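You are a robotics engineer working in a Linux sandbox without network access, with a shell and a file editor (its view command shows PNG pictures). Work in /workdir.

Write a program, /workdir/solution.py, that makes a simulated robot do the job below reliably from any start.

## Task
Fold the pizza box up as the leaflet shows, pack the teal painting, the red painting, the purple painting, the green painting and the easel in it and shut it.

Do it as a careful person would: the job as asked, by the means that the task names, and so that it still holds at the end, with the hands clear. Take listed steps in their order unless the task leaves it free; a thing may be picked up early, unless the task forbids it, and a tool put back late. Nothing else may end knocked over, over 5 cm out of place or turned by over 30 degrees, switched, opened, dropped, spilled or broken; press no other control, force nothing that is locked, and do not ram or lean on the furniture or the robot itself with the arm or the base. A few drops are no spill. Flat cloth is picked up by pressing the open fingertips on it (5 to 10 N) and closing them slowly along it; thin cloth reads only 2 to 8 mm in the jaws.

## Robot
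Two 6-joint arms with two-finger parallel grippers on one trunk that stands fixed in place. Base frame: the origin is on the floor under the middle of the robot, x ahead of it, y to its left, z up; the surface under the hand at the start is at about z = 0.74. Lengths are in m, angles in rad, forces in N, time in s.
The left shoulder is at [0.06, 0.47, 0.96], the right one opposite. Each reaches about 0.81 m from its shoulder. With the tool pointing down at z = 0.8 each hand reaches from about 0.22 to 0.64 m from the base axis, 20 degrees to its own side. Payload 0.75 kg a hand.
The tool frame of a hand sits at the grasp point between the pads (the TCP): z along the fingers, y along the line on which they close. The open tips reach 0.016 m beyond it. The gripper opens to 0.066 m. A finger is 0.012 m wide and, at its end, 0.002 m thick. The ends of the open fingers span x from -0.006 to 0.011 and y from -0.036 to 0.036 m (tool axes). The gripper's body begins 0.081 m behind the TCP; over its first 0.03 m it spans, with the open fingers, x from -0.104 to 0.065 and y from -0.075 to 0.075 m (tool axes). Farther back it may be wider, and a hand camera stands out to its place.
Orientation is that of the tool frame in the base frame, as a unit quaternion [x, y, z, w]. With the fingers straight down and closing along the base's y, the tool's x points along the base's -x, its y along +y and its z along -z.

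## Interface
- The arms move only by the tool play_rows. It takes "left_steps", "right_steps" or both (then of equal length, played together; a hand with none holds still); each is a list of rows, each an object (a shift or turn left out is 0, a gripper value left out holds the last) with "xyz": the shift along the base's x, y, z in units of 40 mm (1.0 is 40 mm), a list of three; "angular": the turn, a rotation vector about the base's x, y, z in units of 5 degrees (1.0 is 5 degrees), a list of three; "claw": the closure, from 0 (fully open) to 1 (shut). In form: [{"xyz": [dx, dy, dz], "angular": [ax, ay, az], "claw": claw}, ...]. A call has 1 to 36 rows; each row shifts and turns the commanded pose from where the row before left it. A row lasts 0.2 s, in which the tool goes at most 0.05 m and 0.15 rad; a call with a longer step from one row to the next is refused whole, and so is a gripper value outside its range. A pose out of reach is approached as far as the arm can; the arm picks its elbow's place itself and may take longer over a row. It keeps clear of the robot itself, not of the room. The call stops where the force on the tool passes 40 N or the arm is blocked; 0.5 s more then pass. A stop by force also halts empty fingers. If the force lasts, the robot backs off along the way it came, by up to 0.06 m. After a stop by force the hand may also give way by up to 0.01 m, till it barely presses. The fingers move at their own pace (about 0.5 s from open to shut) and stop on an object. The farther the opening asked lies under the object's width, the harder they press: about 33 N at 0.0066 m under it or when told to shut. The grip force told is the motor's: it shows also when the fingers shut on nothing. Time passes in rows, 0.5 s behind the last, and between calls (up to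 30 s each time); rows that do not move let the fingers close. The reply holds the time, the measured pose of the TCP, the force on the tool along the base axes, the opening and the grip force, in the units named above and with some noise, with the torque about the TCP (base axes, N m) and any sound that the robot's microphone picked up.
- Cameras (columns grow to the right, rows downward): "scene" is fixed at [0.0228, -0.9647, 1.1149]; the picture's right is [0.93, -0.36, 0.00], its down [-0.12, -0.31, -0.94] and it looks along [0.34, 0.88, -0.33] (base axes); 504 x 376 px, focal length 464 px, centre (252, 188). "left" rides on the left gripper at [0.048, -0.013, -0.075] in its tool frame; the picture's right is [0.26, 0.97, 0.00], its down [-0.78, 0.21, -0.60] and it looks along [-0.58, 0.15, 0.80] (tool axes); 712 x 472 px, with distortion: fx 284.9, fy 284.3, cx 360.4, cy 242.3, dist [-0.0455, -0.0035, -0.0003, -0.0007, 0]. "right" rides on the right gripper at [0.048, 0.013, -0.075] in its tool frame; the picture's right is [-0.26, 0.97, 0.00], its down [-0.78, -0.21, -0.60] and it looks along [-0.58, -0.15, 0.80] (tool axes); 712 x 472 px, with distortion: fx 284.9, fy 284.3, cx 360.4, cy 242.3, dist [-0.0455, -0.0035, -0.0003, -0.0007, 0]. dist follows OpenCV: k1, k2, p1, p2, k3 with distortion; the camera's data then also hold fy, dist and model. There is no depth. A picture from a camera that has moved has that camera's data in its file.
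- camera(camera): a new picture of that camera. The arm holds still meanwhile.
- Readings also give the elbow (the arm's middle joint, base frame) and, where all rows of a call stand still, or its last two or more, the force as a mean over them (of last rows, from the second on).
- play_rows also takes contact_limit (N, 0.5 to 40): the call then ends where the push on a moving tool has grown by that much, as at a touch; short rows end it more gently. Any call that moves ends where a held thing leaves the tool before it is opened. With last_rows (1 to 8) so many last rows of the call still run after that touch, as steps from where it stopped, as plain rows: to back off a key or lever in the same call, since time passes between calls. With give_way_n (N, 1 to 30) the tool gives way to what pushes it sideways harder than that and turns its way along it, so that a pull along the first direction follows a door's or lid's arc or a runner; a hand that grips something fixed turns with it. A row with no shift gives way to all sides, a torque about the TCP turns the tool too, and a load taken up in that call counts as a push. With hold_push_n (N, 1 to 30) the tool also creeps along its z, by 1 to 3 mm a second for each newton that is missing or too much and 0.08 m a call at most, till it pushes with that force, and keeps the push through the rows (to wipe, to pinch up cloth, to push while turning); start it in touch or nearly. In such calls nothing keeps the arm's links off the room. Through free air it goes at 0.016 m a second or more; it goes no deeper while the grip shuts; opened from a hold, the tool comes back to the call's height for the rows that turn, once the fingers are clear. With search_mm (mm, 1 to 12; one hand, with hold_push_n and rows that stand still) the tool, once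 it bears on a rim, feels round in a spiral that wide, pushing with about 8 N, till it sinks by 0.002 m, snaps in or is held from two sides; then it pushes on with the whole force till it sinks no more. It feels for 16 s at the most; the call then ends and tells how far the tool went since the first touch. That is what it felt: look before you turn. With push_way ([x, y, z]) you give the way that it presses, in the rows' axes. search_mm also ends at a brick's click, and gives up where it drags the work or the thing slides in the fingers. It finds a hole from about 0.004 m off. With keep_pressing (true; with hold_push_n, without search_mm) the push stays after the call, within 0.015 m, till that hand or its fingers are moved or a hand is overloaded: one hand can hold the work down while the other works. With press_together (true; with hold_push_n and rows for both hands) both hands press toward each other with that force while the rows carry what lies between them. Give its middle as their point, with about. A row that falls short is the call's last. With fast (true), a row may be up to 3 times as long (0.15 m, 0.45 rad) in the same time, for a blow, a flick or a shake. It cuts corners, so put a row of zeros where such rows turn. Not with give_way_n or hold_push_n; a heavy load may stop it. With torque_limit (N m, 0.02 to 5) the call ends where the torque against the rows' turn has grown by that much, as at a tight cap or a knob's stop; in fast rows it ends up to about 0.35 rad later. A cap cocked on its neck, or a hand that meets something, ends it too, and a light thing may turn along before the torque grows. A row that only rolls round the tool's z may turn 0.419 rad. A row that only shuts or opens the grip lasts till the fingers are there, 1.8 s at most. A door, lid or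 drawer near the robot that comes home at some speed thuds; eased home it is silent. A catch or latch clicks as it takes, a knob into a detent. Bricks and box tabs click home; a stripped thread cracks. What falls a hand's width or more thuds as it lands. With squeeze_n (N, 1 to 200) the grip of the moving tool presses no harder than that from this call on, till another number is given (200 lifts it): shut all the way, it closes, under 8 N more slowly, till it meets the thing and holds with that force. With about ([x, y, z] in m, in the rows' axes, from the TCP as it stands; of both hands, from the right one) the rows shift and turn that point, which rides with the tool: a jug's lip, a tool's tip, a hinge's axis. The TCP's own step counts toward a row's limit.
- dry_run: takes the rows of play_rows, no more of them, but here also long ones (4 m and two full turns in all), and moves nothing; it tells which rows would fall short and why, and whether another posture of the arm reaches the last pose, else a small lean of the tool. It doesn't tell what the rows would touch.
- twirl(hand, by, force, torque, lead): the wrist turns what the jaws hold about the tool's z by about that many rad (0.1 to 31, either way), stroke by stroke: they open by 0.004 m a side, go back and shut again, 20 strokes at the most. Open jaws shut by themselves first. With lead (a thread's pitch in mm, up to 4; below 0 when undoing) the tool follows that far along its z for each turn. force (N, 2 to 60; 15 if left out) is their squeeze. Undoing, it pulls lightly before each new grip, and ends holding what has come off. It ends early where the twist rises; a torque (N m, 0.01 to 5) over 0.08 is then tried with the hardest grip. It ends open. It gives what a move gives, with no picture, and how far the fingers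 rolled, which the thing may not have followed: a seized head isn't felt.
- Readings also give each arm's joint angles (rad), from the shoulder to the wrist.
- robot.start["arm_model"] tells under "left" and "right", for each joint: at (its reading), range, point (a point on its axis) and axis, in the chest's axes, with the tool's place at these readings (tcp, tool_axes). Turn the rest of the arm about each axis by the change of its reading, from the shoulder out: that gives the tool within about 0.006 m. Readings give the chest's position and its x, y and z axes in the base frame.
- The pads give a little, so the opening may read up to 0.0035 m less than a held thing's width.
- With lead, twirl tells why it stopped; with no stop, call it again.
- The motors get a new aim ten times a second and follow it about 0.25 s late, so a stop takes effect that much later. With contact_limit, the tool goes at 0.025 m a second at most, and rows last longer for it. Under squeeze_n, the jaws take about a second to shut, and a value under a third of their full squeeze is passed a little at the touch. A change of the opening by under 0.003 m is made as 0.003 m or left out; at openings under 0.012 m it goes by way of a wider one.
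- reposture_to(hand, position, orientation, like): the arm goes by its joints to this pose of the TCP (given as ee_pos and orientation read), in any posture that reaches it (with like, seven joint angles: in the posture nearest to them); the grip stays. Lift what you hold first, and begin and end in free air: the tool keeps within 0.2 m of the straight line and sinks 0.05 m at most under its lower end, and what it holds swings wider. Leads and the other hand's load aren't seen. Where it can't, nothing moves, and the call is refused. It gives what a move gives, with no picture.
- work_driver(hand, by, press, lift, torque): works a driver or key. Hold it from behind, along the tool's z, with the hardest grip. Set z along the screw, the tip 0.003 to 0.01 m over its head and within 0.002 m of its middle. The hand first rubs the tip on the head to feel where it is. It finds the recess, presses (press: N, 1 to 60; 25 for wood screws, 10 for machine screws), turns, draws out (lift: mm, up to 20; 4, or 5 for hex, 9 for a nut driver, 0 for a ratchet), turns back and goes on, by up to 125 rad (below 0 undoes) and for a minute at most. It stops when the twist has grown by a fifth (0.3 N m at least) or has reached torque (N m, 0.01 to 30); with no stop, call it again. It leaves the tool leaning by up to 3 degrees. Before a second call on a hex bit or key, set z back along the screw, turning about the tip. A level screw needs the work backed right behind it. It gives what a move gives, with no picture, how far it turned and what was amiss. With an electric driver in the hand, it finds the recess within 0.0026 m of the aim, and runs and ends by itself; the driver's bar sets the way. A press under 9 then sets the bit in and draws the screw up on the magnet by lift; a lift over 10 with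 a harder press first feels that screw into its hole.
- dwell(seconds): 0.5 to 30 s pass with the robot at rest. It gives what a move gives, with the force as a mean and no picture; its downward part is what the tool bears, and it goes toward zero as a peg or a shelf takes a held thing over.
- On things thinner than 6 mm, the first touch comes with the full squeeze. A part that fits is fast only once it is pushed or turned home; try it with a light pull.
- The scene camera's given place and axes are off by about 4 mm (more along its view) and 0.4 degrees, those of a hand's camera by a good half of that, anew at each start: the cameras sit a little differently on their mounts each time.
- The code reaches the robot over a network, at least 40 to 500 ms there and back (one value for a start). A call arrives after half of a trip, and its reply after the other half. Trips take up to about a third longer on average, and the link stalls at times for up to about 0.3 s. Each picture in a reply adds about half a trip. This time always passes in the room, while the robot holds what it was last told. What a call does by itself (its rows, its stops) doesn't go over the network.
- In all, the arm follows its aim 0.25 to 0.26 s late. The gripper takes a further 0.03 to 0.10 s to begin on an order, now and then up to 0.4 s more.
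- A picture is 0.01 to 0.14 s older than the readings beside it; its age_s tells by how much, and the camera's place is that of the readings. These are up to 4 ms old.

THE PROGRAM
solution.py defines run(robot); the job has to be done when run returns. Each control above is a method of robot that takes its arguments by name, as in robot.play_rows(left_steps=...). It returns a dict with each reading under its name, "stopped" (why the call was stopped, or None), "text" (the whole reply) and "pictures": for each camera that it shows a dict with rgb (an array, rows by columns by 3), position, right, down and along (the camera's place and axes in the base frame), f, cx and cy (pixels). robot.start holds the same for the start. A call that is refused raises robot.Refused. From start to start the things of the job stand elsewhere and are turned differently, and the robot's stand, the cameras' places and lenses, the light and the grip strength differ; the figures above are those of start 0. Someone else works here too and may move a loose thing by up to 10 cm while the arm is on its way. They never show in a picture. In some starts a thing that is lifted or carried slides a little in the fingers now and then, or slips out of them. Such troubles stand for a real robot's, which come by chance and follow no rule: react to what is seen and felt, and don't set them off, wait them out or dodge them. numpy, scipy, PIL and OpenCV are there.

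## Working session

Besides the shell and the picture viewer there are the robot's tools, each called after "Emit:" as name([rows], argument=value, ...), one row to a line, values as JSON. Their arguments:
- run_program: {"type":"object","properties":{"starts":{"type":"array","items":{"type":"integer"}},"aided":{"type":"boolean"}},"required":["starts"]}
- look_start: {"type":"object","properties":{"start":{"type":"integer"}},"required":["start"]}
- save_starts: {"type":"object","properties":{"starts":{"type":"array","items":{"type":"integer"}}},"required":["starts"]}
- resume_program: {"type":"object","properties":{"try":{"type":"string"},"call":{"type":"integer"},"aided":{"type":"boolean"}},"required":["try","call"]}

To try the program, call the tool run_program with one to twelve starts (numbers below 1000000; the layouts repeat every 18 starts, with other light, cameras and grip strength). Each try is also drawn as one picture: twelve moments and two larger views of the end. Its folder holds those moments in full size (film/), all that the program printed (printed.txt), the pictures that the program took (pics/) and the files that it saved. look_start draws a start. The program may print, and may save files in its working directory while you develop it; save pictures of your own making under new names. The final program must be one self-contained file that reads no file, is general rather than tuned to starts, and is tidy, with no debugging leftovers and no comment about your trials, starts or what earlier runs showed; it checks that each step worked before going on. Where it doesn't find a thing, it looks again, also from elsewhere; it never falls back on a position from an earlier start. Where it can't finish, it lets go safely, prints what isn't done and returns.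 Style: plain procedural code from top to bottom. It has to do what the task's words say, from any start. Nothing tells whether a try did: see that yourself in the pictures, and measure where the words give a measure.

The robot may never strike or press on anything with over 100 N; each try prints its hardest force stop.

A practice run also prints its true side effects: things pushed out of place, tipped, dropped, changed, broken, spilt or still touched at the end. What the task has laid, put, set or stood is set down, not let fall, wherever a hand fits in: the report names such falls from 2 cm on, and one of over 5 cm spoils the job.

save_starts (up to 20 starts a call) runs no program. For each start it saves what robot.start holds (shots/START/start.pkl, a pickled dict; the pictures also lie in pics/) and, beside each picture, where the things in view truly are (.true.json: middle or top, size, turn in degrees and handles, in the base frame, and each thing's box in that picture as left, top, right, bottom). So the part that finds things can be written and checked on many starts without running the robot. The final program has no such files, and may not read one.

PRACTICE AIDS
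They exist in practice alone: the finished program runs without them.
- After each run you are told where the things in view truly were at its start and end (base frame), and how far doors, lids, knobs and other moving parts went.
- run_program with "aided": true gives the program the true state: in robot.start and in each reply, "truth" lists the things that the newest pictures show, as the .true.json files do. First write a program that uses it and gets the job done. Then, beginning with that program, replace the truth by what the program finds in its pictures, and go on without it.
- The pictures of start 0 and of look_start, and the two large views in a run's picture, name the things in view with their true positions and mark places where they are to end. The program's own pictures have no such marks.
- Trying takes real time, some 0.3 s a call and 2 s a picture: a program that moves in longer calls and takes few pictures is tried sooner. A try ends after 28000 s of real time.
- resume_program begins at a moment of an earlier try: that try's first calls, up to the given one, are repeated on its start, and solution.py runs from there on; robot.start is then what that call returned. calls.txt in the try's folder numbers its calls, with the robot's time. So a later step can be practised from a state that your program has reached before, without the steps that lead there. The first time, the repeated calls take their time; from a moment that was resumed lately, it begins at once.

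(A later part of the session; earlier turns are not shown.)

```bash
cd /workdir && cat src/f_hem.py src/g_lid.py
```

```text
# ---------------------------------------------------------------- the front wall

def on_inner(front, top, inner, reach):
    """(y, z) in the box frame of a point on the inner wall's outer face, reach from its crease."""
    angles = np.cumsum([front, top, inner])
    return (mm(91.5, 1.5) + WIDTHS["front"] * ray(angles[0]) + WIDTHS["top"] * ray(angles[1]) + reach * ray(angles[2])
            + CARD / 2 * ray(angles[2] - 90))


def from_front(job, hold, tip, opening=0.0, force=(0, 0), lean=42, along=0):
    """The left hand's pose, leaning out over the front wall, with the lower fingertip at (y, z) in the box frame."""
    box_rot = box_frame(job.place)[0]
    return by_finger(in_box(job, along, *(1000 * tip)), across(box_rot[:, 1], EZ, -lean, *hold), hold[0], opening,
                     box_rot @ np.r_[0, force])


def fingertip(job, hand, finger):
    """(y, z) in the box frame of a fingertip's inner edge."""
    pos, rot = true_pose(job.arms[hand])
    box_rot, origin = box_frame(job.place)
    return (box_rot.T @ (pos + tip_lever(rot, finger, job.arms[hand].opening) - origin))[1:]


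def scoop(job, lean):
    """The left hand's way in, and its path from there, on which the lower finger swings the front wall upright.
    While that wall lies on the table, the finger gets under the inner wall, close to their crease."""
    def point(angle, radius, force=0.0):
        return from_front(job, (1, 0), mm(91.5, 1.5) + radius * ray(angle), JAW, force * ray(angle + 90), lean, -40)

    lying = job.folds["front"] < 18
    first = 5 + job.folds["front"] if lying else max(job.folds["front"] - 25, 10)
    radii, last = ((0.064, 0.058), 99) if lying else ((0.042, 0.036), 90)
    under, out = point(first, radii[0]), box_frame(job.place)[0][:, 1]
    way = [pose(under.pos + ahead * out + up * EZ, under.rot, JAW) for ahead, up in ((0.06, 0.07), (0.04, 0.024), (0.015, 0.006), (0, 0))]
    return way, [point(angle, np.interp(angle, [15, 60], radii), np.interp(angle, [first, first + 25], [0, 4]))
                 for angle in np.r_[np.arange(first, last, 3), last, last]]


def lay(job, lean):
    """The left hand's main poses as its upper finger lays the inner wall over the ears, while the lower one
    keeps the front wall upright."""
    def point(y, z, opening, force, pitch):
        return from_front(job, (1, pitch), mm(y, z) + opening * ray(-lean), opening, force, lean, -68)

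    wide, narrow = mm(38, 28) / ray(lean)[0]
    return [point(175, 64, wide, (0, 0), 0), point(120, 64, wide, (-1, 0), -4), point(80, 63, wide, (-5, -2), -10),
            point(56, 60, wide, (-4, -6), -10), point(65, 50, narrow, (-4, -8), -10), point(65, 46, narrow, (-3, -10), -10)]


def lay_over(job):
    """While the right hand holds the floor down, the left one creases the front wall, lays the inner wall over the ears
    and keeps it there. Tells if its fingertips have come to rest on those two walls."""
    room, lean = roomiest((41, 45, 49), lambda lean: min(ease_of(job.arms["left"], lay(job, lean)),
                                                         ease_of(job.arms["left"], scoop(job, lean)[1][::8])))
    print("scoop", lean, room)
    way, path = scoop(job, lean)
    hold_down(job, "right", [(-10, -35)], 22, (20,))
    swing(job, "left", way[0])
    move(job, "left", *way[1:], step=0.012)
    say2(job, "start", "left")
    play(job, {"left": path}, free=False)
    say2(job, "scooped", "left")
    move(job, "left", *[from_front(job, (1, 0), mm(y, z), JAW, lean=lean, along=x) for x, y, z in ((-40, 125, 64), (-50, 215, 66))],
         lay(job, lean)[0], step=0.008)
    say2(job, "back", "left")
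    for p in lay(job, lean)[1:]:
        move(job, "left", p, step=0.003, free=False)
        say2(job, "over", "left")
    lift_off(job, "right", 0.09)
    return 0.036 < fingertip(job, "left", -1)[1] < 0.068


def straddle(job, angle, gap, press, height=0.0):
    """The right hand's pose with one fingertip on the inner wall, which has turned by angle in all, and the other
    finger before the front wall. At first the hand leans away from the left one."""
    lean, pitch = (np.interp(angle, [185, 205, 230], values) for values in ((-12, -3, 10), (20, 20, 8)))
    tip = on_inner(90, 90, angle - 180, 0.036)
    stand, span = stance(job, "front", 48, 0, (1, pitch)), mm(93, 50) - tip
    stand.tip = in_box(job, 48, *(1000 * tip))
    opening = max(span @ ray(lean) - 0.087 * max(span @ ray(lean + 90), 0), span[0] / ray(lean)[0]) + gap
    return at(stand, lean, min(opening, JAW), press, height=height)


def back_off(job, hand):
    """Draws a hand back along its fingers, and a little up."""
    pos, rot = true_pose(job.arms[hand])
    move(job, hand, pose(pos + 0.005 * EZ - 0.004 * rot[:, 2], rot), pose(pos + 0.01 * EZ - 0.09 * rot[:, 2], rot), step=0.012)


def slide_tabs_in(job):
    """With the two walls shut in its jaws, the right hand slides down along them, which takes the tabs into their slots."""
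    arm = job.arms["right"]
    play(job, {"right": with_jaws([straddle(job, 270, 0, 8)] * 5, 0)}, free=False, squeeze_n=200)
    say2(job, "shut")
    pos, rot = true_pose(arm)
    for squeeze, press in ((9, 8), (9, 14), (9, 20), (12, 25)):
        if job.clicked or fingertip(job, "right", -1)[1] < 0.008:
            break
        pos[2] = true_pose(arm)[0][2]
        play(job, {"right": [pose(pos, rot, 0.0, np.r_[-press * EZ, 0, 0, 0])] * 5}, free=False, squeeze_n=squeeze)
        say2(job, "slide %d" % press)


def squeeze_wall(job):
    """The right hand takes the inner wall over from the left, and draws it against the front wall."""
    def turning(first, last, gaps, press):
        return {"right": [straddle(job, angle, np.interp(angle, [first, last - 5], gaps), min(angle - 182, press))
                          for angle in np.r_[np.arange(first, last, 2.5), last, last]]}

    arm = job.arms["right"]
    swing(job, "right", straddle(job, 185, 0.016, 0, 0.045))
    move(job, "right", straddle(job, 185, 0.016, 0, 0.008), step=0.012)
    done = play(job, turning(185, 205, (0.016, 0), 8), free=False, squeeze_n=25)
    say2(job, "205")
    back_off(job, "left")
    done = done and play(job, turning(205, 271, (-0.002, -0.002), 8), free=False)
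    say2(job, "271")
    if done and 0.007 < arm.opening < 0.024 and fingertip(job, "right", -1)[1] < 0.032:
        slide_tabs_in(job)
    pos, rot = true_pose(arm)
    pos, inward = pos + 0.003 * EZ, -box_frame(job.place)[0][:, 1]
    play(job, {"right": [pose(pos, rot, min(arm.opening + wider, JAW)) for wider in (0.005, 0.011, 0.017, 0.017)]}, free=False, squeeze_n=200)
    if not job.clicked:
        move(job, "right", pose(pos + 0.02 * EZ + 0.005 * inward, rot, JAW), pose(pos + 0.06 * EZ + 0.02 * inward, rot, JAW), step=0.006)
    lift_off(job, "right")


def press_tabs(job, along):
    """Presses on the top of the front wall, so that the tabs go all the way into their slots."""
    def point(height, force=0):
        rot = box_frame(job.place)[0] @ deg(EY, -15) @ deg(EZ, 90) @ DOWN
        return by_finger(in_box(job, along, 86, 52) + height * EZ, rot, 0, 0.0, -force * EZ)

    swing(job, "right", point(0.04))
    move(job, "right", point(0.006), step=0.012)
    settle(job, "right", point(0.006))
    for force in (10, 19, 24, 28):
        done = move(job, "right", point(0, force), step=0.004, free=False)
        say2(job, "tabs %d" % force)
        if not done or job.arms["right"].force[2] > 27 or abs(fingertip(job, "right", 0)[1] - 0.052) > 0.006:
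            break
    lift_off(job, "right", 0.05)


def locate_front(job, states, spread):
    """Measures the box, and how its front wall, the wall's top and the inner wall rest, from these first guesses."""
    hover = at(stance(job, "front", 0, 0.0, (1, 0)), 0, JAW, height=0.11)
    locate(job, hover, [dict(zip(("front", "top", "inner"), state)) for state in states], dict(front=spread, top=spread))


def fold_front(job):
    """The front wall up, and its top and the inner wall rolled over the ears until the tabs sit in their slots."""
    home, sprung = (90, 82, 98), [(0, 32, 1), (10, 60, 2), (30, 45, 3), (50, 45, 10), (51, 52, 58)]
    if job.folds["top"] < 25:
        raise_flap(job, "top", 0, 31, folding_place(job))
        checkpoint(job, "top")
    job.clicked = False
    for _ in range(5):
        bring_box(job, clear_of_board(job, (0.372, -0.235, 0), 0.18))
        locate_front(job, [[job.folds[name] for name in ("front", "top", "inner")]], 2)
        if lay_over(job):
            job.folds.update(front=90.0, top=65.0, inner=30.0)
            squeeze_wall(job)
        else:
            back_off(job, "left")
        park(job, "left")
        locate_front(job, [home] if job.clicked else [home] + sprung, 0.5 if job.clicked else 10)
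        for along in (0, 50, -50):
            if job.folds["front"] > 75:
                press_tabs(job, along)
            if job.clicked:
                job.folds.update(dict.fromkeys(("front", "top", "inner", "far side", "near side", "far front ear", "near front ear"), 89.5))
                return
        if job.folds["front"] > 75:
            locate_front(job, sprung[3:], 5)
    raise Failed("the tabs did not click into their slots")


# ---------------------------------------------------------------- the lid

def fold_wings(job):
    """The lid's two wings up, a little past upright so that they will pass inside the walls, and its flap half way."""
    for name, along, target, x, yaw in (("far wing", -225, 94, 0.375, -3), ("near wing", -225, 94, 0.385, 4), ("flap", 0, 48, 0.385, 4)):
        place = clear_of_board(job, (x, -0.18, np.radians(yaw)), 0.1)
        bring_box(job, place)
        raise_flap(job, name, along, target, place)
        checkpoint(job, name)


def on_lid(back, lid, reach, inside=0.0):
    """(y, z) in the box frame of a point of the lid, reach from its crease."""
    return mm(-91.5, 1.5) + 0.0481 * ray(180 - back) + reach * ray(180 - back - lid) + inside * ray(90 - back - lid)


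def shared(angle):
    """How the back wall's crease and the lid's share a turn of the lid."""
    lid = max(min(angle / 3, 13), angle - 89)
    return angle - lid, lid


def lift_lid(job, end):
    """Pinches the lid's flap and lifts the lid, so that it stays far enough off the table to get behind it."""
    out, flap = -box_frame(job.place)[0][:, 1], job.folds["flap"]

    def grip(angle, hold, opening, reach=0.018):
        point = on_lid(*shared(angle), 0.174) + reach * ray(180 - angle - flap)
        return by_finger(in_box(job, 0, *(1000 * point)), across(out, EZ, flap - 90 + 0.95 * angle, *hold), 0, opening)

    start = job.folds["back"] + job.folds["lid"]
    hold, room = best_hold(job, lambda hold: [grip(start, hold, 0, 0.08)] + [grip(a, hold, 0) for a in np.linspace(start, end, 5)],
                           other=balls_now(job, "left"))
    swing(job, "right", grip(start, hold, 0.03, 0.08))
    move(job, "right", grip(start, hold, 0.03), step=0.012)
    play(job, {"right": [grip(start, hold, 0)] * 8}, free=False, squeeze_n=25)
    play(job, {"right": [grip(a, hold, 0) for a in np.arange(start + 2, end + 1, 2)]}, free=False)
    take_reply(job, job.robot.dwell(seconds=3))
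    say2(job, "lifted")
    play(job, {"right": [grip(a, hold, 0) for a in np.arange(end, 29, -3)]}, free=False)
    play(job, {"right": [grip(30, hold, 0.04)] * 3}, free=False, squeeze_n=200)
    move(job, "right", grip(30, hold, 0.04, 0.08), step=0.012)


def behind_lid(job, angle, hold, back_off=0.02, push=2.0, opening=0.0, folds=None):
    """The pose with the right hand's front fingertip on the lid's outer face, back_off from its end.
    While the lid is low, the lid's end rides on the finger's slope instead."""
    rot = box_frame(job.place)[0]
    lean = np.interp(angle, [64, 110, 160], [50, 22, 15])
    tip = on_lid(*(folds or shared(angle)), 0.1755, -CARD / 2) - back_off * ray(min(180 - angle, 66 + lean)) - mm(2, 0)
    return by_finger(in_box(job, 0, *(1000 * tip)), across(-rot[:, 1], EZ, -lean, *hold), -hold[0], opening,
                     push * rot @ np.r_[0, ray(90 - angle)])


def get_behind_lid(job, hold):
    back = -box_frame(job.place)[0][:, 1]
    point = behind_lid(job, job.folds["back"] + job.folds["lid"], hold, push=0, folds=(job.folds["back"], job.folds["lid"]))
    swing(job, "right", pose(point.pos + 0.05 * back + 0.1 * EZ, point.rot, 0.0))
    move(job, "right", pose(point.pos + 0.035 * back, point.rot, 0.0), point, step=0.012)


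def bend_lid(job):
    """Pushes the lid upright from behind, and eases it back."""
    start = job.folds["back"] + job.folds["lid"]
    hold = best_hold(job, lambda hold: [behind_lid(job, angle, hold) for angle in np.linspace(start, 99, 6)],
                     other=balls_now(job, "left"))[0]
    get_behind_lid(job, hold)
    play(job, {"right": [behind_lid(job, angle, hold) for angle in np.arange(start + 2, 100, 2)]}, free=False)
    take_reply(job, job.robot.dwell(seconds=3))
    say2(job, "upright")
    play(job, {"right": [behind_lid(job, angle, hold, push=0) for angle in np.arange(98, 30, -3)]}, free=False)
    pos, rot = true_pose(job.arms["right"])
    move(job, "right", pose(pos - 0.04 * box_frame(job.place)[0][:, 1] + 0.03 * EZ, rot, 0.0))


def locate_lid(job, *states):
    """Measures the box and the angle at which its lid rests, from first guesses of the back wall's and the lid's folds."""
    overview(job, [dict(back=back, lid=lid) for back, lid in states], dict(back=10, lid=4, flap=4))
    return job.folds["back"] + job.folds["lid"]


def packing_place(job):
    return clear_of_board(job, (0.35, -0.185, 0), 0.1)


def crease_back(job):
    """Creases the back wall while the left hand can still hold the empty floor down; the lid then stays half open."""
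    bring_box(job, packing_place(job))
    for _ in range(5):
        angle = locate_lid(job, (1, 1), (23, 2), (33, 10))
        if angle > 33:
            return
        park(job, "right")
        hold_down(job, "left", [(-30, 15), (-55, 15)], 15, (30, 35, 40))
        if angle < 18:
            lift_lid(job, 74)
        else:
            bend_lid(job)
        lift_off(job, "left", 0.1)
        park(job, "left")
    raise Failed("the lid could not be raised")


def astride(job, hold, angle, forward, down):
    """The right hand's pose with one fingertip behind the back wall and the other on the lid, which stands at an angle."""
    box_rot, lean = box_frame(job.place)[0], 42.5 - 0.88 * (angle - 150)
    rot, force = across(-box_rot[:, 1], EZ, -lean, *hold), down * box_rot @ np.r_[0, ray(90 - angle)]
    point = by_finger(in_box(job, 0, -94, 34), rot, hold[0], 0.063, forward * box_rot[:, 1])
    point.wrench = point.wrench + np.r_[force, np.cross(tip_lever(rot, -hold[0], 0.063), force)]
    return point


def on_flap(angle, flap):
    """(y, z) of the point of the flap's outer face where the finger pushes it, the lid standing at an angle."""
    return on_lid(86, angle - 86, 0.174) + 0.023 * ray(180 - angle - flap) - CARD / 2 * ray(90 - angle - flap)


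def push_lid_over(job):
    """The right hand gets behind the lid and pushes it over, coming down to its hinge; returns its hold."""
    def point(angle, hold):
        back_off = np.interp(angle, [85, 130, 148], [0.02, 0.07, 0.125])
        return behind_lid(job, angle, hold, back_off, 0.28 / (0.1755 - back_off), np.interp(angle, [100, 140], [0, 0.063]))

    start = job.folds["back"] + job.folds["lid"]
    hold, room = best_hold(job, lambda hold: [point(angle, hold) for angle in np.linspace(start, 148, 9)]
                           + [astride(job, hold, angle, 0, 0) for angle in (150, 180)], other=balls_now(job, "left"))
    print("push", hold, room)
    get_behind_lid(job, hold)
    play(job, {"right": [point(angle, hold) for angle in np.r_[np.arange(start + 1, 130, 1.5), 130:149]]}, free=False)
    move(job, "right", astride(job, hold, 150, 1, 6), step=0.005, free=False)
    return hold


def tuck_flap(job, left, right):
    """The left hand takes the lid by its corner, bends the flap in against the right hand, and leads it into the box."""
    rest, heel, lead = job.folds["flap"], fingertip(job, "right", right[0])[0], np.zeros(2)
    pos, rot = true_pose(job.arms["left"])
    ready = from_front(job, left, on_flap(150, rest) + mm(8, 12), 0.031)
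    move(job, "left", pose(pos + 0.003 * EZ, rot, 0.0), from_front(job, left, mm(135, 70)),
         from_front(job, left, mm(135, 150), 0.031), ready, step=0.012)
    settle(job, "left", ready); tell(job, "ready", left, right)
    stages = np.array([(148, rest - 4), (155, rest + 4), (158, 82), (160, 96), (162, 102), (167, 102), (172, 101), (173, 100)])
    for last, stage in zip(stages, stages[1:]):
        paths, shift = {"left": [], "right": []}, [fingertip(job, "right", right[0])[0] - heel, 0]
        for angle, flap in np.vstack([np.linspace(last, stage, 3 + int(np.abs((stage - last) / [1, 3]).max()))[1:], stage]):
            push = 9 * np.clip((flap - rest) / 40, 0, 1)
            paths["left"].append(from_front(job, left, on_flap(angle, flap) + shift + lead, 0.031, push * ray(90 - angle - flap) - [0, 1.5]))
            paths["right"].append(astride(job, right, 150, 1 + 0.7 * push, np.interp(angle, [150, 160], [6, 2])))
        play(job, paths, free=False)
        miss = on_flap(*stage) + [fingertip(job, "right", right[0])[0] - heel, 0] - fingertip(job, "left", left[0])
        lead = np.clip(lead + 0.6 * miss, -0.012, 0.012)
        tell(job, "%d/%d" % tuple(stage), left, right)
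    play(job, {"right": [astride(job, right, angle, 5, np.interp(angle, [160, 174], [2, 9])) for angle in range(152, 178, 2)]},
         free=False)
    tell(job, "held", left, right)
    tip = fingertip(job, "left", left[0])
    play(job, {"left": path_through(job, "left", [from_front(job, left, tip + mm(*step), 0.036) for step in ((12, 4), (24, 14))], 0.004),
               "right": [astride(job, right, *stage) for stage in np.linspace((176, 5, 9), (180, 1, 12), 5)]}, free=False)
    tell(job, "let go", left, right)
    job.place = job.place + np.r_[box_frame(job.place)[0][:2, 1] * (fingertip(job, "right", right[0])[0] - heel + 0.003), 0]
    move(job, "left", from_front(job, left, mm(100, 110), 0.036), from_front(job, left, mm(62, 100)), step=0.012)
    move(job, "left", from_front(job, left, mm(62, 70), 0, (0, -4)), from_front(job, left, mm(62, 53), 0, (0, -14)), step=0.004, free=False)
    tell(job, "pressed", left, right)


def shut_box(job):
    left, room = best_hold(job, lambda hold: [from_front(job, hold, mm(*tip)) for tip in ((135, 150), (60, 100), (60, 50))], hand="left")
    print("left", left, room)
    swing(job, "left", from_front(job, left, mm(84, 130)))
    move(job, "left", from_front(job, left, mm(84, 57)), step=0.012)
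    settle(job, "left", from_front(job, left, mm(84, 57)))
    move(job, "left", from_front(job, left, mm(84, 52)), from_front(job, left, mm(84, 52), 0, (-2, -16)), step=0.004, free=False)
    say2(job, "anchor", "left")
    right = push_lid_over(job)
    tuck_flap(job, left, right)
    pos, rot = true_pose(job.arms["right"])
    back = -box_frame(job.place)[0][:, 1]
    move(job, "right", pose(pos + 0.01 * back + 0.005 * EZ, rot, JAW), pose(pos + 0.03 * back + 0.08 * EZ, rot, JAW), step=0.012)
    take_reply(job, job.robot.dwell(seconds=3))
    lift_off(job, "left", 0.1)
    tell(job, "off", left, right)


def close_box(job):
    """Shuts the lid with its flap and wings inside the walls, and sees that it stays shut."""
    for _ in range(3):
        bring_box(job, packing_place(job))
        locate_lid(job, (job.folds["back"], job.folds["lid"]))
        park(job, "right")
        shut_box(job)
        park(job, "left")
        job.folds["flap"] = 75.0
        if locate_lid(job, (89, 91), (85, 75), (70, 60), (52, 45)) > 172:
            return
    raise Failed("the lid did not stay shut")
```

```bash
cd /workdir && cat src/h_find.py src/i_pack.py
```

```text
# ---------------------------------------------------------------- finding the paintings and the easel

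def bar(a, b, width, low, high):
    """The corners of a level bar from a to b (mm)."""
    aside = width / 2 * unit([a[1] - b[1], b[0] - a[0]])
    return np.array([[*(end + side * aside), z] for end in np.array([a, b]) for side in (-1, 1) for z in (low, high)]) / 1000


def painting(hues, slot):
    return SimpleNamespace(bars=[bar((0, -25), (0, 25), 50, 0, 16)], hues=hues, period=90, grip=0.0, slot=slot)


# Each thing: its shape, its hues, the turn after which it looks the same, where along its y it is gripped
# across its x, and its place in the box (mm).
THINGS = {"teal painting": painting((150, 228), (57, -35)), "red painting": painting((-10, 58), (0, -35)),
          "purple painting": painting((240, 352), (-57, -35)), "green painting": painting((62, 150), (-48, 31)),
          "easel": SimpleNamespace(bars=[bar((-20, -42), (-7, 38), 6, 4, 10), bar((20, -42), (7, 38), 6, 4, 10),
                                         bar((-26, -22), (26, -22), 9, 10, 18), bar((-13, 22), (13, 22), 8, 10, 14),
                                         bar((0, -38), (0, 32), 6, 0, 5)], hues=(-5, 45), period=360, grip=-0.022, slot=(35, 31))}


def evidence(view, name):
    """From 0 to 1 for each pixel: how much it has a thing's colour, and not that of the table, the board or the card."""
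    tint = np.log((view.smooth[..., :2] + 6) / (view.smooth[..., 1:] + 6))
    grey = np.median(np.vstack([tint[(np.abs(view.warmth) < 0.06) & (view.hidden == 0)], [[-0.02, -0.04]] * 2000]), axis=0)
    wood = np.median(np.vstack([tint[np.abs(tint - grey - [0.18, 0.27]).max(axis=2) < 0.13], [grey + [0.18, 0.27]] * 2000]), axis=0)
    hue = cv2.cvtColor(view.smooth / 255, cv2.COLOR_RGB2HSV)[..., 0]
    low, high = THINGS[name].hues
    if name == "easel":
        redder = tint[..., 0] - wood[0]
        strength = np.minimum((redder - 0.04) / 0.07, (0.45 - redder) / 0.1)
    else:
        between = np.clip((tint - grey) @ (wood - grey) / np.sum((wood - grey) ** 2), 0, 1.15)
        strength = (np.linalg.norm(tint - grey - between[..., None] * (wood - grey), axis=2) - 0.1) / (0.25 if low < 0 else 0.12)
    return (np.clip(strength, 0, 1) * ((hue - low) % 360 < high - low) * (view.light > 20)).astype(np.float32)


def match_thing(view, name, colour, near, reach, cell, yaws):
    """The best match of a thing's outline, as seen at near (x, y, height of its foot), within reach of there:
    score, x, y and yaw."""
    half, steps = int(0.075 / cell), np.arange(-int(reach / cell) - int(0.075 / cell), int(reach / cell) + int(0.075 / cell) + 1)
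    level, eye = near[2] + 0.012, view.pos - near - 0.012 * EZ
    votes, seen = top_down(view, colour, near[0] + cell * steps, near[1] + cell * steps, level)
    if name != "easel":
        votes = cv2.morphologyEx(votes * seen, cv2.MORPH_CLOSE, np.ones((1 + 2 * int(0.004 / cell),) * 2))
    votes, best = (seen * (votes - 0.25) / 0.75).astype(np.float32), (-np.inf,)
    for yaw in yaws:
        shape = np.zeros((2 * half + 1,) * 2, np.uint8)
        for corners in THINGS[name].bars:
            corners = corners @ turn(EZ, yaw).T - 0.012 * EZ
            flat = eye[:2] + (corners[:, :2] - eye[:2]) * eye[2] / (eye[2] - corners[:, 2:])
            cv2.fillConvexPoly(shape, cv2.convexHull(np.round(16 * (flat[:, ::-1] / cell + half)).astype(np.int32)), 1, shift=4)
        around = cv2.dilate(shape, np.ones((1 + 2 * int(0.007 / cell),) * 2)) - shape
        score = (cv2.matchTemplate(votes, shape.astype(np.float32), cv2.TM_CCORR)
                 - cv2.matchTemplate(np.maximum(votes, 0), around.astype(np.float32), cv2.TM_CCORR)) / shape.sum()
        spot = np.unravel_index(score.argmax(), score.shape)
        best = max(best, (score.max(), *(near[:2] + cell * steps[half + np.array(spot)]), yaw))
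    return best


def box_coordinates(job, point):
    """x and y of a point in the box frame, in mm."""
    return 1000 * (np.asarray(point)[:2] - job.place[:2]) @ turn(EZ, job.place[2])[:2, :2]


def support(job, point):
    """The point below this one on the board, the box's floor or the table."""
    height = BOARD[2] if off_board(job, np.asarray(point)) < 0 else CARD if np.abs(box_coordinates(job, point)).max() < 96 else 0
    return np.r_[point[:2], TABLE + height]


def find_thing(job, view, name, near, reach):
    """Where a picture shows a thing within reach of a point: its foot and yaw, and the score of the match."""
    colour, period = evidence(view, name), THINGS[name].period
    _, x, y, yaw = match_thing(view, name, colour, np.r_[near[:2], TABLE + 0.006], reach, 0.003, np.radians(np.arange(0, period, 10)))
    yaws = np.radians(np.arange(0, period, 6))
    for reach, cell in ((0.02, 0.0015), (0.005, 0.0007)):
        foot = support(job, (x, y))
        score, x, y, yaw = match_thing(view, name, colour, foot, reach, cell, yaws)
        yaws = yaw + np.radians(np.arange(-6, 7))
    return SimpleNamespace(foot=np.r_[x, y, foot[2]], yaw=yaw, score=score)


def find_things(job, names):
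    """Looks over the table, from more and more places, until these things have been seen well."""
    best = {}
    for number, (hand, x, y) in enumerate((("left", 0.38, 0.1), ("left", 0.38, 0.3), ("left", 0.52, 0.2), ("left", 0.27, 0.05),
                                           ("left", 0.27, 0.35), ("right", 0.3, -0.15), ("right", 0.42, -0.1), ("right", 0.3, -0.4))):
        park(job, other_hand(hand))
        view = view_from(job, hand, pose([x, y, 1.0], DOWN, JAW))
        for name in names:
            thing = find_thing(job, view, name, (x + 0.08, y), 0.3)
            if thing.score > max(best[name].score if name in best else 0, 0.4):
                best[name] = thing
        if len(best) == len(names) and (min(thing.score for thing in best.values()) > 0.65 or number > 1):
            job.things.update(best)
            for name in names: tell_thing(job, name, "found")
            return
    raise Failed("not found: the " + ", the ".join(name for name in names if name not in best))


def see_thing(job, hand, name, reach):
    """Measures a thing anew from where the hand is; tells how far it is from where it was thought to be."""
    old = job.things[name]
    thing = find_thing(job, look(job, hand), name, old.foot, reach)
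    if thing.score < 0.35:
        print("not seen", name, thing.score)
        return np.inf
    period = np.radians(THINGS[name].period)
    turned = (thing.yaw - old.yaw + period / 2) % period - period / 2
    thing.yaw, job.things[name] = old.yaw + turned, thing
    tell_thing(job, name, "seen")
    return np.linalg.norm(thing.foot - old.foot) + 0.05 * abs(turned)


# ---------------------------------------------------------------- packing

def gripping(name, thing, hold, height=0.0, opening=JAW):
    """The pose with the jaws across a thing. hold: the hand's heading from the thing's yaw, and its lean back."""
    rot = turn(EZ, thing.yaw) @ deg(EZ, hold[0]) @ deg(EY, -hold[1]) @ DOWN
    return by_finger(thing.foot + turn(EZ, thing.yaw) @ [0, THINGS[name].grip, 0.005 + height], rot, 0, opening)


def lying(foot, heading, hold):
    """A thing as it lies when a hand with this heading has set it down."""
    return SimpleNamespace(foot=foot, yaw=np.radians(heading - hold[0]))


def corners_of(name, thing):
    return np.vstack(THINGS[name].bars) @ turn(EZ, thing.yaw).T + thing.foot


def clearance(job, name, points):
    """How far points stay from the other things, seen from above."""
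    gaps = [1.0]
    for other, thing in job.things.items():
        if other != name:
            size = np.abs(np.vstack(THINGS[other].bars)[:, :2]).max(axis=0)
            beyond = np.abs((points - thing.foot)[:, :2] @ turn(EZ, thing.yaw)[:2, :2]) - size
            gaps.append((np.linalg.norm(np.maximum(beyond, 0), axis=1) + np.minimum(beyond.max(axis=1), 0)).min())
    return min(gaps)


def fingers_at(point):
    """Points on the outside of the open fingers' ends."""
    return point.pos + np.array([(x, side * y, z) for x in (-0.004, 0.012) for side in (-1, 1)
                                 for y, z in ((0.035, TIP), (0.04, 0))]) @ point.rot.T


def carrying_path(job, name, thing, goal, hold):
    """The poses by which a thing is carried: low over the others, and higher only over the box's walls."""
    start, end = (gripping(name, place, hold, 0, 0.0) for place in (thing, goal))
    ground, path = start.pos[2] - thing.foot[2] + TABLE, [start]
    for point in [start] + between(start, end, 0.015):
        beside = np.abs(box_coordinates(job, point.pos)).max() / 1000 - 0.15
        path.append(pose([*point.pos[:2], ground + np.interp(beside, [0.01, 0.06], [0.066, 0.04])], point.rot, 0.0))
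    return path + [gripping(name, goal, hold, 0.022, 0.0)]


def holds_for(job, hand, name, thing, tilts):
    """The holds by which a hand can reach a thing without touching the others."""
    holds = [(twist, tilt) for tilt in tilts for twist in ((90, 270) if name == "easel" else (0, 90, 180, 270))]
    return [hold for hold in holds if clearance(job, name, fingers_at(gripping(name, thing, hold))) > 0.001
            and ease_of(job.arms[hand], [gripping(name, thing, hold, 0.05), gripping(name, thing, hold)]) > 0.03]


def way_room(job, hand, name, thing, goal, hold):
    return ease_of(job.arms[hand], carrying_path(job, name, thing, goal, hold)[::3] + [gripping(name, goal, hold)])


def slot_of(job, name, hold):
    return lying(in_box(job, *THINGS[name].slot, 3), np.degrees(job.place[2]), hold)


def way_to_box(job, name, thing):
    """The hold by which the right hand can take a thing to its place in the box, or None."""
    for hold in holds_for(job, "right", name, thing, (0, 12, 24)):
        if way_room(job, "right", name, thing, slot_of(job, name, hold), hold) > 0.03:
            return hold
    return None


def free_spots(job, name):
    """Level places between the arms where a thing can be set down, the handiest first."""
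    radius, spots = (0.058 if name == "easel" else 0.046), []
    for point in np.mgrid[0.26:0.47:0.015, -0.04:0.17:0.015, 0:1].reshape(3, -1).T:
        gap = min(clearance(job, name, point[None]), np.abs(box_coordinates(job, point)).max() / 1000 - 0.115) - radius
        if gap > 0 and not -0.025 < off_board(job, point) < radius + 0.004:
            far = max(np.linalg.norm((point - arm.points[1])[:2]) for arm in job.arms.values())
            spots.append((far - 2 * min(gap, 0.015) + max(0.305 - point[0], 0), *point))
    return [support(job, spot[1:]) for spot in sorted(spots)]


def plan_for(job, name):
    """The next move of a thing, as hand, hold and goal: into the box, or by the left hand to within the right one's reach."""
    thing = job.things[name]
    hold = way_to_box(job, name, thing)
    if hold:
        return "right", hold, slot_of(job, name, hold)
    holds = holds_for(job, "left", name, thing, (0, 12, 24, 33, 42, -12, -24))
    for spot in free_spots(job, name)[:12:2]:
        for hold in holds[:4]:
            for heading in (-70, -90, -45, -115, 0):
                goal = lying(spot, heading, hold)
                if way_room(job, "left", name, thing, goal, hold) > 0.03 and way_to_box(job, name, goal):
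                    return "left", hold, goal
    return None


def hover(job, hand, name, hold):
    """The highest pose over a thing, up to 0.1 m, that the arm can reach."""
    options = [gripping(name, job.things[name], hold, height) for height in (0.1, 0.08, 0.05)]
    return next((option for option in options if ease_of(job.arms[hand], [option]) > 0.03), options[-1])


def take(job, hand, name, hold):
    """Looks at a thing from far and from near, and grips it unless it has moved; tells if it is held."""
    arm = job.arms[hand]
    park(job, other_hand(hand))
    swing(job, hand, hover(job, hand, name, hold))
    shift = see_thing(job, hand, name, 0.14)
    if shift < 0.02:
        move(job, hand, gripping(name, job.things[name], hold, 0.03), step=0.012)
        shift = see_thing(job, hand, name, 0.14)
    if shift > 0.02:
        move(job, hand, pose(true_pose(arm)[0] + 0.02 * EZ, true_pose(arm)[1]))
        if shift == np.inf:
            find_things(job, [name])
        return False
    thing = job.things[name]
    move(job, hand, gripping(name, thing, hold, 0.017), step=0.006)
    settle(job, hand, gripping(name, thing, hold, 0.017))
    if move(job, hand, gripping(name, thing, hold), step=0.005, free=False):
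        play(job, {hand: [gripping(name, thing, hold, 0, 0.0)] * 7}, free=False, squeeze_n=20)
    say_grip(job, hand, name, "grip")
    if 0.034 < arm.opening < 0.058:
        return True
    release(job, hand, JAW)
    return False


def release(job, hand, opening):
    """Opens the jaws where they are, and lifts the hand if it is low."""
    pos, rot = true_pose(job.arms[hand])
    play(job, {hand: [pose(pos, rot, opening)] * 4}, free=False, squeeze_n=200)
    if pos[2] < TABLE + 0.055:
        move(job, hand, pose(pos + 0.022 * EZ, rot, opening), step=0.006)
        move(job, hand, pose(pos + 0.045 * EZ, rot, opening), step=0.012)


def set_down(job, hand, name, hold, goal):
    """Carries the held thing to its goal and sets it down; tells if it got there. If the hand is stopped on its way,
    the thing is put back; if it slips out, it is looked for."""
    arm, thing = job.arms[hand], job.things[name]
    path = carrying_path(job, name, thing, goal, hold)
    path = path_through(job, hand, path[1:2], 0.007) + path[2:-1] + between(*path[-2:], 0.009, ease=True)
    arrived = play(job, {hand: path}, carrying=True) and play(job, {hand: path[-1:] * 2}, carrying=True)
    if arm.opening < 0.03 or "held thing left" in (job.reply["stopped"] or ""):
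        print("SLIPPED", name)
        release(job, hand, JAW)
        find_things(job, [name])
        return False
    if not arrived:
        goal = thing
        move(job, hand, gripping(name, goal, hold, 0.05, 0.0), step=0.012, carrying=True)
    move(job, hand, gripping(name, goal, hold, 0.0005, 0.0), step=0.004, free=False, carrying=True)
    say_grip(job, hand, name, "down")
    job.things[name], arrived = goal, arrived and arm.opening > 0.03
    release(job, hand, min(max(arm.opening, 0.048) + 0.009, JAW))
    return arrived


def is_packed(job, name):
    """Whether a thing lies on the box's floor, clear of where the lid's wings and flap go."""
    corners = np.array([box_coordinates(job, corner) for corner in corners_of(name, job.things[name])])
    return np.abs(corners[:, 0]).max() < 87 and -80 < corners[:, 1].min() and corners[:, 1].max() < 68


def left_to_pack(job, names):
    """Looks into the box from above, and tells which of these things do not lie in it as they should."""
    park(job, "left")
    locate(job, viewpoint(in_box(job, 0, -10, 0), 0.3, 0, 0, JAW))
    lost = [name for name in names if see_thing(job, "right", name, 0.14) == np.inf]
    if lost:
        find_things(job, lost)
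    return [name for name in names if not is_packed(job, name)]


def pack_things(job):
    """Packs the things in the order of their list; one is left for later only while others are in its way."""
    find_things(job, list(THINGS))
    todo = list(THINGS)
    for _ in range(40):
        name, plan = next(((name, plan) for name in todo for plan in [plan_for(job, name)] if plan), (None, None))
        if plan is None:
            break
        hand, hold, goal = plan
        print("--", name, hand, hold, goal.foot * 1e3, np.degrees(goal.yaw))
        if take(job, hand, name, hold) and set_down(job, hand, name, hold, goal) and hand == "right":
            out = left_to_pack(job, [other for other in THINGS if other == name or other not in todo])
            todo = [other for other in THINGS if other in out or other in todo and other != name]
        if not todo:
            return
    raise Failed("not packed: the " + ", the ".join(todo))
```

```bash
cd /workdir/tmp && cat ed.py tr.py fb.py fi.py fg.py; ls ../runs | tail -15; ls ../runs/094_start20 | head -30; cat ../show.sh; nproc; free -g
```

```text
def sub(path, a, b):
    s=open(path).read(); assert s.count(a)==1, (path, a, s.count(a)); open(path,'w').write(s.replace(a,b))
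def cut(path, first, last, new):
    """replace from the line starting with first up to (not including) the text last (None: end)"""
    s=open(path).read(); i=s.index(first); j=len(s) if last is None else s.index(last, i+1); open(path,'w').write(s[:i]+new+s[j:])
import sys,glob,time
sys.path.insert(0,'/workdir')
from solution import *
def as_view(d):
    job=SimpleNamespace(arms={})
    v=make_view(job,'x',dict(rgb=d['rgb'],f=d['lens'][0,0],fy=d['lens'][1,1],cx=d['lens'][0,2],cy=d['lens'][1,2],dist=d['dist'],position=d['pos'],right=d['rot'][:,0],down=d['rot'][:,1],along=d['rot'][:,2]))
    return v
def draw(v,place,folds):
    im=v.rgb[...,::-1].copy(); ch,px,n=silhouette(v,stacked_frames(place,folds)); off,found=find_edges(v,px,n,3)
    for p,o,f in zip(px,off,found): cv2.circle(im,tuple(np.round(p).astype(int)),1,(0,255,0) if f and abs(o)<1.3 else (0,0,255),-1)
    return im
if __name__=='__main__':
  rng=np.random.default_rng(0); ims=[]
  for run in sys.argv[1:]:
    for d in pickle.load(open(glob.glob('/workdir/runs/%s*/views.pkl'%run)[0],'rb')):
        if 'true' not in d: continue
        v=as_view(d); tp,tf=d['true']; pf=d['folds']
        name=max(CREASES,key=lambda n:abs(tf[n]-pf[n]))
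        if abs(tf[name]-pf[name])<1: name='far side'
        t0=time.time(); p0=tp+rng.normal(size=3)*[0.008,0.008,0.04]
        fits=[fit_box([v],p0,{**tf,name:a},{name:25},(32,16,8,4,3)) for a in (5,30,55,80)]
        f=max(fits,key=lambda f:f.score)
        print(run,d['call'],name,'%.0f -> %.0f'%(tf[name],f.folds[name]),'err',(f.place-tp)*[1e3,1e3,57.3],'doubt',f.doubt*[1e3,1e3,57.3,1],f.count,'%.2f'%f.share,[(round(g.folds[name]),round(g.score)) for g in fits],'%.1fs'%(time.time()-t0))
        ims.append(draw(v,f.place,f.folds))
  ims=ims[::max(len(ims)//6,1)][:6]
  cv2.imwrite('a.png',np.vstack([np.hstack(ims[i:i+2]) for i in range(0,len(ims)-1,2)]))
from tr import *
ds=pickle.load(open('/workdir/runs/094_start32/views.pkl','rb')); vs=[]; ims=[]
for d in ds:
    v=as_view(d); vs.append(v)
    sc,place=search_flat(vs,[p.outline for p in PANELS.values()])
    m=register_blank(v,place,(40,30,20,12,8,5,3)); print(sc,place*[1e3,1e3,57.3],m.count,m.share, match_blank(v,place,False) is not None)
    im=v.rgb[...,::-1].copy(); R,t=box_frame(place)
    for p in project(v,np.c_[blank_outline()[0],0*blank_outline()[0][:,0]]@R.T+t)[0]: cv2.circle(im,tuple(np.clip(p,-9,999).astype(int)),1,(0,0,255),-1)
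    for p in m.target: cv2.circle(im,tuple(p.astype(int)),1,(0,255,0),-1)
    ims.append(im)
cv2.imwrite('a.png',np.vstack([np.hstack(ims[:2]),np.hstack(ims[2:])]))
from tr import *
import json
def overlay(im,v,name,f):
    for c in THINGS[name].bars:
        px=project(v,c@turn(EZ,f.yaw).T+f.foot)[0]
        cv2.polylines(im,[cv2.convexHull(np.round(px*16).astype(np.int32))],True,(255,255,255) if f.score>0.3 else (0,0,255),1,cv2.LINE_AA,4)
if __name__=='__main__':
  tiles=[]
  for s in range(18):
    st=pickle.load(open('/workdir/shots/%d/start.pkl'%s,'rb'))
    for cam in ('left','right'):
        v=make_view(SimpleNamespace(arms={}),'x',st['pictures'][cam])
        d=json.load(open('/workdir/shots/%d/pics/000_%s.true.json'%(s,cam))); T={t['name']:t for t in (d if isinstance(d,list) else d['things'])}
        job=SimpleNamespace(board=np.array([0.45,0.2,0]),place=np.array([9,9,0.]))
        out=[]; t0=time.time()
        for n in THINGS:
            f=find_thing(job,v,n,np.array([0.45,0.15]),0.3)
            px=project(v,f.foot+0.008*EZ)[0]
            if n in T and 'box' in T[n]:
                l,t,r,b=T[n]['box']; e=np.hypot(px[0]-(l+r)/2,px[1]-(t+b)/2); hid=v.hidden[max(t,0):max(b,1),max(l,0):max(r,1)].mean()
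                out.append('%s %.2f e%.0f y%.0f h%.1f'%(n[:2],f.score,e,(np.degrees(f.yaw)-T[n]['yaw']+45)%90-45,hid))
            else: out.append('%s (%.2f)'%(n[:2],f.score))
        print(s,cam[0],' | '.join(out),'%.1fs'%(time.time()-t0))
from fi import *
tiles=[]
for run,calls,name in (('094_start20',(847,849,854,892),'purple painting'),('094_start24',(673,),'red painting'),('094_start18',(706,),'teal painting')):
    for d in pickle.load(open('/workdir/runs/%s/views.pkl'%run,'rb')):
        if d['call'] in calls:
            v=as_view(d); e=np.repeat((evidence(v,name)*255).astype(np.uint8)[...,None],3,2); e[v.hidden>0]=(90,0,0)
            tiles.append(np.vstack([v.rgb[:300,120:600,::-1],e[:300,120:600]]))
while len(tiles)%3: tiles.append(tiles[0]*0)
cv2.imwrite('a.png',np.vstack([np.hstack(tiles[i:i+3]) for i in range(0,len(tiles),3)]))
092_start0
093_start11
093_start6
094_start18
094_start20
094_start21
094_start23
094_start24
094_start25
094_start26
094_start28
094_start29
094_start31
094_start32
094_start34
calls.txt
cks.pkl
dev.txt
film
film.png
log.pkl
pics
printed.txt
solution.py
views.pkl
#!/bin/bash
# usage: show.sh RUN [pattern]
for d in /workdir/runs/$1_*; do echo "## $d"; grep -E "${2:-.}" $d/dev.txt | cut -c1-${3:-170}; done
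2
               total        used        free      shared  buff/cache   available
Mem:               3           0           2           0           0           3
Swap:              0           0           0
```

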